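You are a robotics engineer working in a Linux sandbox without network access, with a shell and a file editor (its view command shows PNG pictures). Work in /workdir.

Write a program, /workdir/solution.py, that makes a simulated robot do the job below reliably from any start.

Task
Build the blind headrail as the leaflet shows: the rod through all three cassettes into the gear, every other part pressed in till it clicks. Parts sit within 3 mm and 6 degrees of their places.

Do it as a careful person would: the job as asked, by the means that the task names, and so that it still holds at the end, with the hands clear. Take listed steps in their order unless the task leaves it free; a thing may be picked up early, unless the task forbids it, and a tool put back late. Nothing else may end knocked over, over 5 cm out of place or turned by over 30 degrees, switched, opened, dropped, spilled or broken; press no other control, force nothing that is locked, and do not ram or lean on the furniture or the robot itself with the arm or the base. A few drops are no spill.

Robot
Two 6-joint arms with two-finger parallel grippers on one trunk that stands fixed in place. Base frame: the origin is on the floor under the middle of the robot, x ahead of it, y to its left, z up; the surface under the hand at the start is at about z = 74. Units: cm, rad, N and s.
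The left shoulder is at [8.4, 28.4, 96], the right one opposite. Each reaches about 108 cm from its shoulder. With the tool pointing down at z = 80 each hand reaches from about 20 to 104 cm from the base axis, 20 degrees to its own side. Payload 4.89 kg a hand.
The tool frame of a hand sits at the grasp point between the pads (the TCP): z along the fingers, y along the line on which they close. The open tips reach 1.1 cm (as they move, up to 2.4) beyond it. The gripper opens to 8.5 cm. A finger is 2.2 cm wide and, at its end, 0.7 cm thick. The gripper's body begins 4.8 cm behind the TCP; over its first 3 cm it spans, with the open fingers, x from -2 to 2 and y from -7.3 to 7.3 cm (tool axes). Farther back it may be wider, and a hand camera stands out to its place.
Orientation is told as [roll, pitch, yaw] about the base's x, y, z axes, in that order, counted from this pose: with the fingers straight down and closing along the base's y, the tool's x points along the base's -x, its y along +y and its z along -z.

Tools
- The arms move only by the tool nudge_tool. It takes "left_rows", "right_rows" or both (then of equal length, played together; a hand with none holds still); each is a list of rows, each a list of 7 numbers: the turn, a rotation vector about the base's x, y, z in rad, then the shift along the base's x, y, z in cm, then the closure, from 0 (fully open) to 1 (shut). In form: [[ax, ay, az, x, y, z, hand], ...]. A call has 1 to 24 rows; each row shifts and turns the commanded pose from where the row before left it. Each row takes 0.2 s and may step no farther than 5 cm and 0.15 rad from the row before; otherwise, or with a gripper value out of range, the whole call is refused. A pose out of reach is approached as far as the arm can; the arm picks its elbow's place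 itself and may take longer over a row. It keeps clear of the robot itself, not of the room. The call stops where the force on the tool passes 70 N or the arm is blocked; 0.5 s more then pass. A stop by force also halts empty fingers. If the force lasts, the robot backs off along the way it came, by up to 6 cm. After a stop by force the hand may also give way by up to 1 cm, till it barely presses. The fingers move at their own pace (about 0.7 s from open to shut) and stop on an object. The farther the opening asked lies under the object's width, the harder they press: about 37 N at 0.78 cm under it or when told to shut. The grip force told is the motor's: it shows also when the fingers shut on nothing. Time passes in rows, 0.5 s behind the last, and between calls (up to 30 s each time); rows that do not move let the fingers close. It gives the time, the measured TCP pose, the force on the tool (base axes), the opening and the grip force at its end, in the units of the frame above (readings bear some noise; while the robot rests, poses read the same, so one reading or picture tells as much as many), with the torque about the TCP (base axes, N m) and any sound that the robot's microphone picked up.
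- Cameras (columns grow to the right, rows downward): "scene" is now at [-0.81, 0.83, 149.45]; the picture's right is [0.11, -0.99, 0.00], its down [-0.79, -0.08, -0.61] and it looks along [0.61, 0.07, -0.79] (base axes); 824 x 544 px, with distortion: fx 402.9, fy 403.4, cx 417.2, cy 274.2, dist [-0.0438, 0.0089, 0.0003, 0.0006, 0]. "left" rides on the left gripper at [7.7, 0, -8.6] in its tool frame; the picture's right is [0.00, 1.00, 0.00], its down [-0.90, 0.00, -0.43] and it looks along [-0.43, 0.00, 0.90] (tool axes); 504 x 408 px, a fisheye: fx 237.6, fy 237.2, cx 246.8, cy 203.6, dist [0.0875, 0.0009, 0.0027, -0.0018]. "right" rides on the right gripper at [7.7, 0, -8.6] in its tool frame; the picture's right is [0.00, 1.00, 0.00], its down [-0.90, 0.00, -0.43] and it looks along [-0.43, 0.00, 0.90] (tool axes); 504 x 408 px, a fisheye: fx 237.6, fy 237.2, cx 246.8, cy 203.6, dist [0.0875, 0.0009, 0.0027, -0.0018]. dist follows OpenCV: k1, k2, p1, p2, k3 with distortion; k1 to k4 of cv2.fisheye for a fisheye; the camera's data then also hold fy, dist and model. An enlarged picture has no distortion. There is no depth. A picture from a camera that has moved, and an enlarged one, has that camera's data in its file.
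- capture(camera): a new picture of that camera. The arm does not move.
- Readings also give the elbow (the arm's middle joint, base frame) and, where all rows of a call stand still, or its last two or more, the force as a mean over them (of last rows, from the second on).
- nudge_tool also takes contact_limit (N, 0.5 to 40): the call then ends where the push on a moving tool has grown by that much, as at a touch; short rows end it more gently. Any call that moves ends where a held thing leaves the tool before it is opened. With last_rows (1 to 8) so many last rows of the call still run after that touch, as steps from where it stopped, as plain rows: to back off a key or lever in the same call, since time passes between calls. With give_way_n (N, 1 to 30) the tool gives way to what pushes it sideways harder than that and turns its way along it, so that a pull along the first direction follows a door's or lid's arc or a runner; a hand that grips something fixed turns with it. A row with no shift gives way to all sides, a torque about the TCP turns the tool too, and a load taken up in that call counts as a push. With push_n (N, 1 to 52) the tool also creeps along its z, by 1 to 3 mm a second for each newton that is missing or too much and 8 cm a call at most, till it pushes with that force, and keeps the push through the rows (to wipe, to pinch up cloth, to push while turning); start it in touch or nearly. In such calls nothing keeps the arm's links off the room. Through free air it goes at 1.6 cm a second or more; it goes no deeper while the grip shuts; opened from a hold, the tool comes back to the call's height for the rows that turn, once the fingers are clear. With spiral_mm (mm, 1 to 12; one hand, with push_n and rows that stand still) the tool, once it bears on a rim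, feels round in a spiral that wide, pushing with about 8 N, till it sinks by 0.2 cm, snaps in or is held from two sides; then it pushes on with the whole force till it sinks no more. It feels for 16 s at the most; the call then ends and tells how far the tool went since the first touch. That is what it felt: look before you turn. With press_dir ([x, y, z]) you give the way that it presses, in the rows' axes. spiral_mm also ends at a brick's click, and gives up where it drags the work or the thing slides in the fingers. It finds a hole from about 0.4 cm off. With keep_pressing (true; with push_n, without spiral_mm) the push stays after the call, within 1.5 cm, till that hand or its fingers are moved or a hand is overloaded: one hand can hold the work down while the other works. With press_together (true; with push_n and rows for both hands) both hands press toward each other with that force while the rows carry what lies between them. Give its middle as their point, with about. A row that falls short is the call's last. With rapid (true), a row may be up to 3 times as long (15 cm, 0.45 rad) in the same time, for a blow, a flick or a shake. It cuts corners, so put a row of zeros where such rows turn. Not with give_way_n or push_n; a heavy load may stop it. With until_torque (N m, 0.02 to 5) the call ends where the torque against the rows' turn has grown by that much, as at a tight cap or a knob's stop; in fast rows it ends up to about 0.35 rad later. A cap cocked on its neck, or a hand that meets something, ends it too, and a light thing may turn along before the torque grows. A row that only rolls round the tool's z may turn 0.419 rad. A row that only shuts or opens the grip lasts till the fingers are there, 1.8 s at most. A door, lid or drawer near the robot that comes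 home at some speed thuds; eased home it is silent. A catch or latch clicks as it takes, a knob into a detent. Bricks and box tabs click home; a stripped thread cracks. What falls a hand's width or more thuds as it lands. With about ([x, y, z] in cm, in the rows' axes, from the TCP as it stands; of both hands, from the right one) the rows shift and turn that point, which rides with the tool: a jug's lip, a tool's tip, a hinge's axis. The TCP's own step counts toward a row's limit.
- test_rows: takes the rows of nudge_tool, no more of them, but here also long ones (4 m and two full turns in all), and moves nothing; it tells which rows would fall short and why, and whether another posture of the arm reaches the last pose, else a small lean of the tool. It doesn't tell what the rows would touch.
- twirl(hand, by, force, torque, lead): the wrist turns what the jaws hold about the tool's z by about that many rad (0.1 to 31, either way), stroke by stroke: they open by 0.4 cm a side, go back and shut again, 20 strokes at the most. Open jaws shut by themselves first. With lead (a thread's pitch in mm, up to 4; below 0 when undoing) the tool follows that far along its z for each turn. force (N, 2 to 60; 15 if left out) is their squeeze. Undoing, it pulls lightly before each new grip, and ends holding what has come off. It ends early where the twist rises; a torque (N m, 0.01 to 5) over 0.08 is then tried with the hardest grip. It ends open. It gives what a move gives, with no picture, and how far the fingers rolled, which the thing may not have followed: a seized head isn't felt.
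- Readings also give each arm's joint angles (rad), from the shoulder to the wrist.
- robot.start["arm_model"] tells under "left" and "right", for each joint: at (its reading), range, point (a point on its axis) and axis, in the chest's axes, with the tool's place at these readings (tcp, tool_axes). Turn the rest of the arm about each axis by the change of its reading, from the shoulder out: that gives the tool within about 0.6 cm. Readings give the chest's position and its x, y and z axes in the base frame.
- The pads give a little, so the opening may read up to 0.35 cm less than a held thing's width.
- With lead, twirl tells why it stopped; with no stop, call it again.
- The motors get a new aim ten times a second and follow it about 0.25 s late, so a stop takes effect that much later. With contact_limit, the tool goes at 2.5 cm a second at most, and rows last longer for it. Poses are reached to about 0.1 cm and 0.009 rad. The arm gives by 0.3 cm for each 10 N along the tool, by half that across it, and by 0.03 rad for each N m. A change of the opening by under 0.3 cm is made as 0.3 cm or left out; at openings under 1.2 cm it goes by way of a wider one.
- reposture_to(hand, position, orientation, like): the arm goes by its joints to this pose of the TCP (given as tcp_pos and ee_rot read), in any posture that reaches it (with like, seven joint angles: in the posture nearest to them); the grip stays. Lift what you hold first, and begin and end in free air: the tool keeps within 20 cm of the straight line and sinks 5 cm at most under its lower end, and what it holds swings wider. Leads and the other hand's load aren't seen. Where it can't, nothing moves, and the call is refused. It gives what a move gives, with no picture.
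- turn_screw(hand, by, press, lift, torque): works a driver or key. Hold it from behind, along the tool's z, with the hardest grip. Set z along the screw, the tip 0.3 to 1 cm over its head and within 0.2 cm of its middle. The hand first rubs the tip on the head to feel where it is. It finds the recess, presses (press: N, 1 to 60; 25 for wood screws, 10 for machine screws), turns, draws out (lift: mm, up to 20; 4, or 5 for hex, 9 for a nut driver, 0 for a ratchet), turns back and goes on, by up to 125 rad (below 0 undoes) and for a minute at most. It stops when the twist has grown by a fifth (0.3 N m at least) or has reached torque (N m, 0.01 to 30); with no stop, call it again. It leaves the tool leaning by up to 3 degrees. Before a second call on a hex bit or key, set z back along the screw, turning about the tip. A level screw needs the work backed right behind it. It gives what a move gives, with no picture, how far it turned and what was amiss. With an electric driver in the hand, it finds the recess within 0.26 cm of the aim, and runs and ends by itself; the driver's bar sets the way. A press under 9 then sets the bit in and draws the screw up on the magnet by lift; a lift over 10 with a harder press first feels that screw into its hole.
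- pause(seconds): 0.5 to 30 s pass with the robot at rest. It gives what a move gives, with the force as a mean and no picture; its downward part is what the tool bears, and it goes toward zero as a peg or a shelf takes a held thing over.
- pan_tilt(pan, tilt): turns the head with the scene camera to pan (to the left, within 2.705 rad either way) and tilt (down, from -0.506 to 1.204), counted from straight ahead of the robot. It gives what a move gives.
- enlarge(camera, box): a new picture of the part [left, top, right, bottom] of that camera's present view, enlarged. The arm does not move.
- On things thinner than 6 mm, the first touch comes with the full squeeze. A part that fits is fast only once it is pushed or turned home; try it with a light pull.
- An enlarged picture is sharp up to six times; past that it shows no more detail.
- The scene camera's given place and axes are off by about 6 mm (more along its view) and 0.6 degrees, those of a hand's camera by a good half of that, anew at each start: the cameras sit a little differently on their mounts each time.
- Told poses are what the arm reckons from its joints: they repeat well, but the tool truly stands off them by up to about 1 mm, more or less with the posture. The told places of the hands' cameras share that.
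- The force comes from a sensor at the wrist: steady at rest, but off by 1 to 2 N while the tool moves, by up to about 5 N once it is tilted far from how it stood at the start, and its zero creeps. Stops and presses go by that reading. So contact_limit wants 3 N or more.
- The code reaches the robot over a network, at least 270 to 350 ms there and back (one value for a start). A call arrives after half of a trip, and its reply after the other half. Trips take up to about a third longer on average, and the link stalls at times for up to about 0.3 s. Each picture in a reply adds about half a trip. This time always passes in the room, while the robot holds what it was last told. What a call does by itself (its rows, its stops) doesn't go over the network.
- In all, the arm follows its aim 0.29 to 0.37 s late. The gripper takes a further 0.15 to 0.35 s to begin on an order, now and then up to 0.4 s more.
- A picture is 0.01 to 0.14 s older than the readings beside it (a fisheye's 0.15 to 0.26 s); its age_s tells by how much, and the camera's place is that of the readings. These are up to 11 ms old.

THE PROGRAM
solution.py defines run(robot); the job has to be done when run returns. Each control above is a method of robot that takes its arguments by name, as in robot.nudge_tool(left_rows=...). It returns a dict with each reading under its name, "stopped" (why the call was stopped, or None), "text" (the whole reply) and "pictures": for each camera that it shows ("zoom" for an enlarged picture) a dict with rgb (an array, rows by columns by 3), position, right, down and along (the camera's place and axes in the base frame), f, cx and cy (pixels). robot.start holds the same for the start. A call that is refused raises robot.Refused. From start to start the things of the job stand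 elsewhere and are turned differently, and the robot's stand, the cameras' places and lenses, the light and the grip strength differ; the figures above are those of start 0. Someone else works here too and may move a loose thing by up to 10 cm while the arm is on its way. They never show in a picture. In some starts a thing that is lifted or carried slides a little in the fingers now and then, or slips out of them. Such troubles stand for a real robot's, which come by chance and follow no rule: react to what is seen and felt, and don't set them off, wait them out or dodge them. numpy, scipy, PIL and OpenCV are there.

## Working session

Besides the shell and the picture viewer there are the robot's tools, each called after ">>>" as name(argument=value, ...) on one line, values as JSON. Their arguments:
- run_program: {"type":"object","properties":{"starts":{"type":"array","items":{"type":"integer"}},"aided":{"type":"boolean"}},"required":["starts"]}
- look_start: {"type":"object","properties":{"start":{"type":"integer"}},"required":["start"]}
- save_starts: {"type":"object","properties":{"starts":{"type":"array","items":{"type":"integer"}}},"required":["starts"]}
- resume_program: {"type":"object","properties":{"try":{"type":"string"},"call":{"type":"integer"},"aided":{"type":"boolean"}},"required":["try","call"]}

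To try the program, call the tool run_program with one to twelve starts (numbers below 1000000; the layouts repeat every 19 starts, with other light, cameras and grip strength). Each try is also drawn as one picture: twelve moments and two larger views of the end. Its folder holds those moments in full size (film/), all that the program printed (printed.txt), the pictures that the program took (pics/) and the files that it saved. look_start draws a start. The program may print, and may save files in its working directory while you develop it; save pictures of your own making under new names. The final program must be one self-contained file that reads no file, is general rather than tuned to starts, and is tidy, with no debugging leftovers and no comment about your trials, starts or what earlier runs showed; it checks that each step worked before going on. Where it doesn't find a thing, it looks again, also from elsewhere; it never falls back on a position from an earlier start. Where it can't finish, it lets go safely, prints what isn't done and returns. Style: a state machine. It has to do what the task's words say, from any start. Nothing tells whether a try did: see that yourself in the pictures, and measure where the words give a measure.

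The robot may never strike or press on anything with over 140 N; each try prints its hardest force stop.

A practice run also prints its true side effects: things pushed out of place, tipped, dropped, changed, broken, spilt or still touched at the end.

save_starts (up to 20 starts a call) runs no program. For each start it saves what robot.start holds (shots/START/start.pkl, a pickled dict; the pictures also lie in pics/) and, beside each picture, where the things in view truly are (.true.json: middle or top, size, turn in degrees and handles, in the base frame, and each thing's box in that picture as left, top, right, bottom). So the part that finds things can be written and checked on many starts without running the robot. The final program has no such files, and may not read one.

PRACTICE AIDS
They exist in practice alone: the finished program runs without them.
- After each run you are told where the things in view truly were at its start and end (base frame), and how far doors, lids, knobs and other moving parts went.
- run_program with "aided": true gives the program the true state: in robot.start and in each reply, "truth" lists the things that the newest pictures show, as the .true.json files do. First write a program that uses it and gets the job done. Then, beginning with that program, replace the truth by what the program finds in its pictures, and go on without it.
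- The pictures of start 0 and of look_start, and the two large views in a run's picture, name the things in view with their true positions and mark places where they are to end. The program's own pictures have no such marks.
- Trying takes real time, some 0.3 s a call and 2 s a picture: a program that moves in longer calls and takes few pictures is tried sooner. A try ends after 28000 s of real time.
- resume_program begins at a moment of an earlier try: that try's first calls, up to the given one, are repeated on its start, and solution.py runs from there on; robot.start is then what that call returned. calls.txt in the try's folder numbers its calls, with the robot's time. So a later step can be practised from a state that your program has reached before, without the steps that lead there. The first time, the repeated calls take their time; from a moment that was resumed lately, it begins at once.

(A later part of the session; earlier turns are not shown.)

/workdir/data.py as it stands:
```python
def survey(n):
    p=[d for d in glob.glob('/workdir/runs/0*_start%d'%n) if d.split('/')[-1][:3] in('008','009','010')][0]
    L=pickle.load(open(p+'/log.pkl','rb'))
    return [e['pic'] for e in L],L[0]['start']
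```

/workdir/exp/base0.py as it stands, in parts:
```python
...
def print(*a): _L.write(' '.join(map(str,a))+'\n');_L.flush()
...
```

View /tmp/a.png

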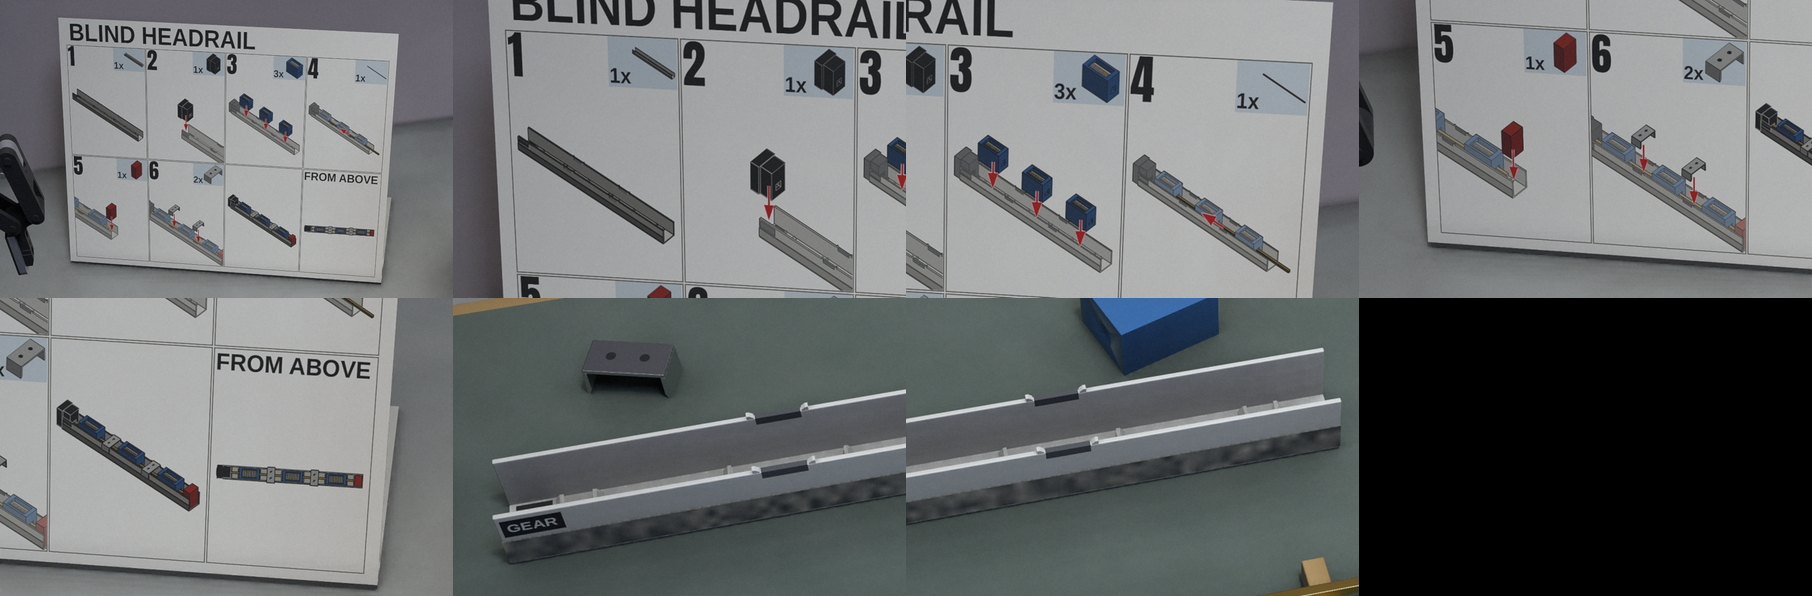

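View /tmp/b.png

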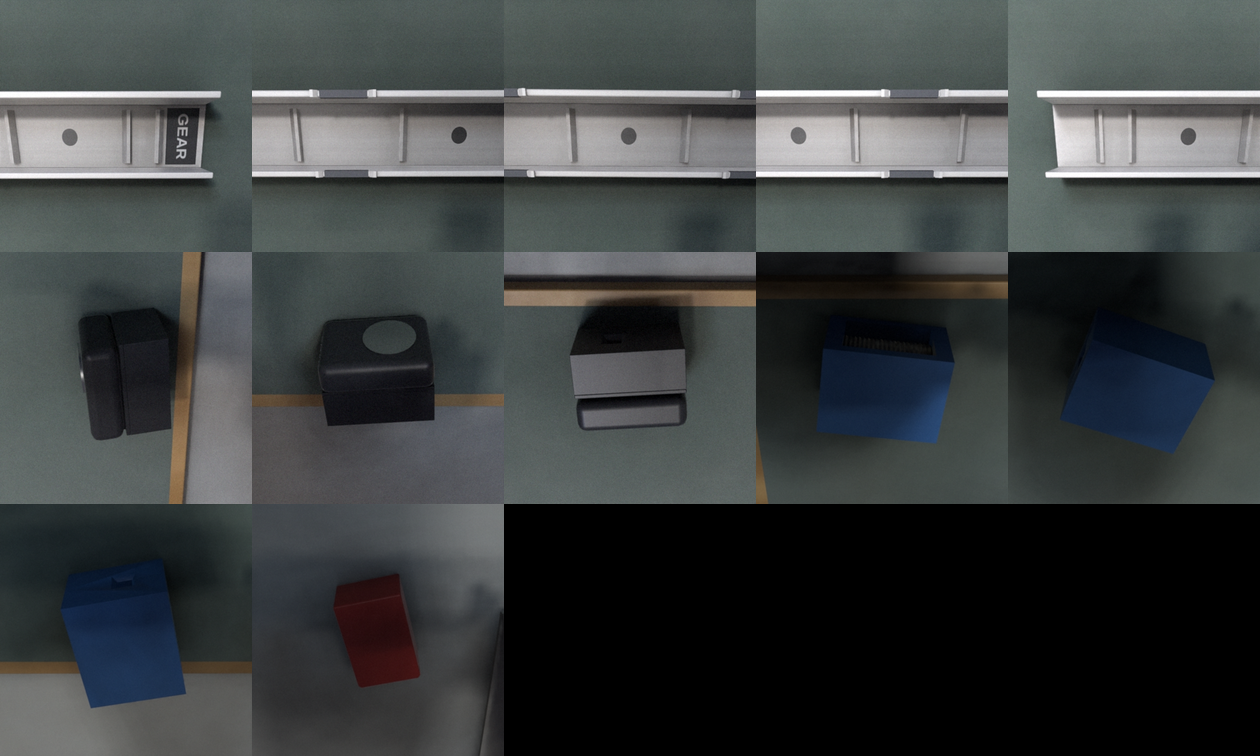

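```bash
cd /workdir && tail -40 runs/010_start1/solution.py; cat /tmp/t1.py /tmp/t2.py 2>/dev/null | head -70; python3 - <<'E'
import pickle
s=pickle.load(open('runs/011_start1/calls.pkl','rb'))
print(s.keys()); print(s['arm_model']['left']['range']); print({k:v for k,v in s['pictures']['scene'].items() if k!='rgb'})
E
cat runs/011_start1/out.txt | cut -c1-200 | head -40; ls -la runs/011_start1
```

```text
        pic=dict(s.pics[h])
        if h!='scene':
            p,R=s.pose(h);pic['position']=p+R@[7.7,0,-8.6];pic['right']=R@[0,1,0];pic['down']=R@[-.9026,0,-.4305];pic['along']=R@[-.4305,0,.9026]
        u=project(pic,P);k=1.5 if h=='scene' else 1
        b=[int(u[0]-half*k),int(u[1]-half),int(u[0]+half*k),int(u[1]+half)]
        W,H=(824,544) if h=='scene' else (504,408)
        b=[max(0,min(W-9,b[0])),max(0,min(H-9,b[1])),max(9,min(W,b[2])),max(9,min(H,b[3]))]
        r=s.r.enlarge(camera=h,box=b);z=r['pictures']['zoom']
        s.log.append(dict(tag=tag,cam=h,pic=z,pose=None if h=='scene' else s.pose(h),cmd=None if h=='scene' else s.cmd[h],box=b,truth=r.get('truth')))
        return z
    def save(s): pickle.dump(s.log,open('log.pkl','wb'))
def view(a,h,g,yaw,t,dist,half,tag,down=False):
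    R=rz(yaw)@ry(-t)@R0
    al=R@[-.4305,0,.9026]
    if down: al=np.array([0,0,-1.])
    g=np.array(g,float)
    p=g-al*dist-R@[7.7,0,-8.6]
    c=a.cmd[h][0]
    y0=np.degrees(np.arctan2(a.cmd[h][1][1,0]*-1,a.cmd[h][1][0,0]*-1))
    if abs(y0-yaw)>100: a.go(h,[c[0],c[1],max(c[2],90)],rz((y0+yaw)/2)@R0)
    if np.linalg.norm(c-p)>8: a.go(h,[p[0],p[1],max(p[2],88)],R)
    a.go(h,p,R,tail=3)
    if np.linalg.norm(a.pose(h)[0]-p)>.5: a.cmd[h]=a.pose(h)
    return a.zoom(h,g,half,tag)
def run(robot):
    a=A(robot)
    T=robot.start['truth']
    b=np.array([t for t in T if 'board' in t['name']][0]['centre'])
    a.go('right',[42,-47,104],R0)
    a.go('left',[42,47,104],R0)
    r=robot.pan_tilt(pan=0.0,tilt=0.88);print(r['text'],list(r['pictures']))
    pic=a.cap('scene')
    r=robot.enlarge(camera='scene',box=[40,0,784,500]);a.log.append(dict(tag='wide',pic=r['pictures']['zoom'],truth=r['truth']))
    for x0,x1 in((-21,9),(3,38)):
        for y0,y1 in((-58,-15),(-21,21),(15,58)):
            uv=np.array([project(pic,[b[0]+x,b[1]+y,z]) for x in(x0,x1) for y in(y0,y1) for z in(74,78)])
            lo=np.clip(uv.min(0),0,[824,544]);hi=np.clip(uv.max(0),0,[824,544])
            r=robot.enlarge(camera='scene',box=[int(lo[0]),int(lo[1]),int(hi[0]),int(hi[1])]);a.log.append(dict(tag='tile',pic=r['pictures']['zoom'],truth=r['truth']))
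    a.log[0]['start']=T
    a.save()
exec(open('/workdir/dev.py').read());exec(open('/workdir/data.py').read())
import time
ims=[]
for n in range(19):
    pics,tr=survey(n);t0=time.time()
    v=View(pics[0],np.eye(4))
    seeds=[pose(rot(Z,-90+a),[56,0,74.9]) for a in np.arange(-24,25,1.5)]
    r=search(v,BOARD,seeds,grid(np.zeros(3),(22,24),.8),.8)
    B=refine([v],BOARD,r[0][1],[1,1,.5,.01,.01,.03],(.6,.4,.3))
    seeds=[pose(rot(Z,a),B[:3,3]+[28,0,-.9]) for a in np.arange(-30,31,3)]
    r2=search(v,LEAFLET,seeds,grid(np.zeros(3),(16,30),1),1)
    Lf=refine([v],LEAFLET,r2[0][1],[1,1,.5,.01,.1,.05],(1.5,1,.6,.4))
    seeds=[B@pose(rot(Z,a)) for a in np.arange(-15,16,1.5)]
    r3=search(v,CHANNEL,seeds,grid(np.zeros(3),(13,25),.4),.4)
    C=refine([v],CHANNEL,r3[0][1],[1,1,.05,.01,.01,.03],(.4,.3))
    T={t['name']:t for t in tr}
    print(n,'%.2f %.2f'%(r[0][0],support([v],BOARD,B)),B[:3,3]-T['headrail work board']['centre'],'%.2f %.2f'%(r2[0][0],support([v],LEAFLET,Lf)),Lf[:3,3]-B[:3,3],np.degrees(rotvec(Lf)),'%.2f %.2f'%(r3[0][0],support([v],CHANNEL,C)),C[:3,3]-B[:3,3],round(time.time()-t0,1))
    if n in(0,3,7,12): ims.append(draw(v,[(BOARD,B),(LEAFLET,Lf),(CHANNEL,C)]))
show(ims,2)
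exec(open('/workdir/dev.py').read());exec(open('/workdir/data.py').read())
ims=[]
for n in range(19):
    pics,tr=survey(n);T={t['name']:t for t in tr}
    v=View(pics[0],np.eye(4))
    B=pose(rot(Z,-90),[*T['headrail work board']['centre'][:2],74.9]);C=B@pose(None,[-6,1,0])
    V=[View(p,np.eye(4)) for p in pics[1:]]
    cor,_=adjust(V,[(BOARD,B,[.05,.05,.01,1e-4,1e-4,1e-4]),(CHANNEL,C,[.05,.05,.01,1e-4,1e-4,1e-4])],[.6,.6,.6,.01,.01,.01],[(.25,3.5),(.15,.6),(.12,0)])
    v=View(pics[0],cor)
    seeds=[pose(rot(Z,a),B[:3,3]+[28,0,-.9]) for a in np.arange(-30,31,2)]
    r2=search(v,LEAFLET,seeds,grid(np.zeros(3),(16,30),.7),.7)
    Lf=refine([v],LEAFLET,r2[0][1],[1,1,.2,.005,.1,.05],(1.,.6,.4))
    lf=[t for c in('scene','left','right') for t in json.load(open(f'shots/{n}/pics/000_{c}.true.json'))['things'] if 'leaflet' in t['name']]
    print(n,cor[:3,3],np.degrees(rotvec(cor)),'%.2f %.2f %.2f'%(support(V,BOARD,B),support(V,CHANNEL,C),support([v],LEAFLET,Lf)),Lf[:3,3],np.degrees(rotvec(Lf)),(apply(inv(Lf),lf[0]['centre']),lf[0]['yaw']+90) if lf else '')
    if n==2:
        k=12;xs,ys=np.meshgrid(np.arange(-46,46,1/k),np.arange(19,-19,-1/k));P=apply(B,np.dstack([xs,ys,0*xs]));o=np.zeros(xs.shape+(3,),np.uint8)
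        for t in V:
            m=t.shows(P);o[m]=sample(t.rgb,t.project(P))[m]
        for y in(16,15,-15,-16): o[int((19-y)*k),::3]=255
        for x in(43,42,-42,-43): o[::3,int((x+46)*k)]=255
        ims=[o]+[draw(V[i],[(BOARD,B),(CHANNEL,C)]) for i in(1,)]
show(ims,1,scale=1.5)
dict_keys(['stopped', 'text', 'time', 'left_tcp_pos', 'left_ee_rot', 'left_wrist_force', 'left_ft_torque', 'left_grip_width', 'left_grasp_force', 'left_joint angles', 'left_elbow', 'right_tcp_pos', 'right_ee_rot', 'right_wrist_force', 'right_ft_torque', 'right_grip_width', 'right_grasp_force', 'right_joint angles', 'right_elbow', 'chest position', 'chest axes', 'head pan, tilt', 'truth', 'pictures', 'arm_model'])
[[-2.96706, 2.96706], [-1.65806, 1.95477], [0.0, 0.0], [0.03491, 2.86234], [-1.15192, 4.76475], [-2.96706, 2.96706], [-3.05433, 3.05433]]
{'position': array([ -0.6 ,   0.15, 149.67]), 'right': array([ 0.0185, -0.9998,  0.    ]), 'down': array([-0.7733, -0.0143, -0.6339]), 'along': array([ 0.6338,  0.0117, -0.7734]), 'f': 449.1, 'cx': 417.2, 'cy': 274.2, 'fy': 449.7, 'dist': array([-0.0438,  0.0089,  0.0003,  0.0006,  0.    ]), 'model': 'radial', 'age_s': 0.039}
   [2] t=3.0 r 9  [42.0, -47.02, 104.03] [0.002, 0.0, 0.0] F [0.9, 0.0, 0.1] w 8.53 0.0  
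   [3] t=5.0 l 3  [54.27, 13.76, 101.97] [0.0, 0.0, -0.002] F [0.5, -0.7, -0.8] w 5.51 0.0  
   [5] t=11.2 l 24  [54.5, 40.39, 83.45] [0.286, -0.504, 2.854] F [1.3, -0.2, -1.5] w 5.51 0.0  
   [6] t=12.9 l 3  [54.52, 42.6, 81.91] [0.159, -0.602, 3.119] F [1.0, -0.6, -1.0] w 5.51 0.0  
travel True
   [7] enlarge {'camera': 'left', 'box': [194, 156, 298, 263]} 
   [8] t=16.6 l 11 {'contact_limit': 6} [51.63, 41.94, 77.92] [0.159, -0.602, 3.117] F [1.6, -0.3, -0.9] w 5.51 0.1  
   [9] t=18.8 l 3  [51.64, 41.94, 77.93] [0.159, -0.602, 3.117] F [1.4, -0.2, -1.1] w 3.48 38.0  
   [10] t=21.0 l 6  [51.63, 41.93, 83.96] [0.159, -0.607, 3.117] F [1.1, -0.2, -2.7] w 3.48 37.7  
   [11] enlarge {'camera': 'left', 'box': [173, 177, 322, 310]} 
   [13] t=27.7 l 24  [62.69, 36.41, 82.73] [0.293, 0.897, 0.389] F [0.9, -0.7, -3.0] w 3.48 38.2  
   [14] t=29.3 l 3  [63.64, 35.94, 82.62] [-0.002, 0.96, 0.006] F [0.8, -0.8, -2.4] w 3.48 38.0  
yaw -90
   [15] t=31.1 l 4  [63.52, 35.93, 79.12] [0.0, 0.96, 0.006] F [1.5, -0.4, -2.6] w 3.48 38.5  
   [16] t=34.1 l 11 {'contact_limit': 4} [63.51, 35.96, 78.53] [0.0, 0.962, 0.007] F [1.9, -0.7, -1.3] w 3.48 37.7 stopped in row 11 (left hand): the force on the tool changed by as much as was asked;
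   [17] t=36.0 l 3  [63.51, 35.96, 78.53] [0.0, 0.962, 0.007] F [1.9, -0.8, -1.8] w 4.99 0.2  
   [18] t=37.8 l 4  [66.02, 35.89, 82.21] [0.0, 0.96, 0.007] F [1.2, -0.7, -2.0] w 4.99 0.1  
   [19] enlarge {'camera': 'left', 'box': [197, 178, 301, 283]} 
   [20] enlarge {'camera': 'scene', 'box': [200, 150, 650, 380]} 
[{'name': 'winder gear', 'centre': [62.1, 36.0, 77.2], 'size': [3.5, 3.4, 4.6], 'yaw': -89.0, 'tilt': 0, 'foot_top_z': [74.9, 79.5]}, {'name': 'cord cassette', 'centre': [43.3, -33.8, 76.3], 'size': [
   [21] t=40.7 l 3  [66.01, 35.9, 82.21] [0.0, 0.962, 0.007] F [1.2, -0.6, -1.8] w 5.39 0.1  
   [23] t=45.3 l 16  [62.07, 35.96, 85.78] [0.002, 0.002, -1.567] F [0.7, -1.6, -0.1] w 5.39 0.0  
   [24] t=48.7 l 12 {'contact_limit': 6} [62.09, 35.95, 80.77] [0.002, 0.002, -1.567] F [0.8, 0.4, -0.1] w 5.39 0.0  
   [25] t=50.1 l 2  [62.01, 35.94, 80.74] [0.0, 0.002, -1.567] F [1.0, -0.8, 0.5] w 5.39 0.1  
   [26] t=51.5 l 2  [62.0, 36.04, 80.76] [0.0, 0.002, -1.567] F [0.7, -1.1, 0.9] w 5.39 0.1  
   [27] t=53.7 l 3  [62.0, 36.04, 80.78] [0.002, 0.002, -1.567] F [0.5, -1.2, 0.5] w 3.39 37.0  
   [28] t=55.7 l 5  [62.07, 35.97, 86.78] [0.0, 0.002, -1.567] F [0.8, -0.5, -1.0] w 3.39 37.6  
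   [30] t=58.2 l 5  [56.34, 25.73, 86.23] [0.002, 0.002, -1.567] F [0.9, 0.0, -0.1] w 3.39 38.3  
   [31] t=59.7 l 3  [56.21, 25.74, 84.26] [0.0, 0.002, -1.567] F [0.2, -0.4, -0.9] w 3.39 37.5  
   [32] t=61.1 l 2  [56.22, 25.74, 84.27] [0.0, 0.002, -1.567] F [0.6, -0.2, -1.0] w 3.39 36.9  
   [33] t=62.5 l 2  [56.34, 25.77, 84.11] [0.002, 0.002, -1.567] F [0.4, -0.9, -0.1] w 3.39 37.8  
   [34] t=63.9 l 2  [56.23, 25.77, 84.23] [0.0, 0.002, -1.567] F [0.6, -0.5, -0.2] w 3.39 37.8  
   [35] enlarge {'camera': 'left', 'box': [184, 153, 311, 301]} 
   [36] t=66.7 l 6 {'contact_limit': 10} [56.26, 25.77, 83.97] [0.0, 0.002, -1.567] F [0.9, -0.9, 3.1] w 3.39 37.4  
   [37] t=68.8 l 5 {'contact_limit': 10} [56.28, 25.76, 83.97] [-0.003, 0.004, -1.567] F [1.3, -1.1, 1.5] w 3.39 37.1 stopped in row 5 (left hand): the force on the tool changed by as much as was aske
G2 [56.25  25.75  81.029]
   [38] t=70.5 l 4  [56.29, 25.76, 83.96] [-0.007, 0.003, -1.567] F [0.3, -0.7, 5.6] w 3.39 37.2  
   [39] t=72.4 l 4  [56.31, 25.76, 83.96] [-0.009, 0.003, -1.567] F [-0.4, -0.8, 10.3] w 3.39 37.7  
   [40] t=74.2 l 4  [56.31, 25.73, 83.96] [-0.012, 0.005, -1.567] F [-1.9, -0.8, 15.1] w 3.39 37.5  
   [41] t=76.0 l 4  [56.34, 25.73, 83.95] [-0.016, 0.005, -1.567] F [-2.9, -0.5, 19.8] w 3.39 37.6  
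total 4012
drwxr-xr-x  4 agent agent    4096 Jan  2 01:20 .
drwxr-xr-x 30 agent agent    4096 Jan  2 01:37 ..
-rw-r--r--  1 agent agent 2742429 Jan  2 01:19 calls.pkl
-rw-r--r--  1 agent agent     948 Jan  1  1970 calls.txt
drwxr-xr-x  2 agent agent    4096 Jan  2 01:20 film
-rw-r--r--  1 agent agent 1300806 Jan  1  1970 film.png
-rw-r--r--  1 agent agent    5881 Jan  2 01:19 out.txt
drwxr-xr-x  2 agent agent    4096 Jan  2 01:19 pics
-rw-r--r--  1 agent agent       0 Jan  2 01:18 printed.txt
-rw-r--r--  1 agent agent   31107 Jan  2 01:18 solution.py
```

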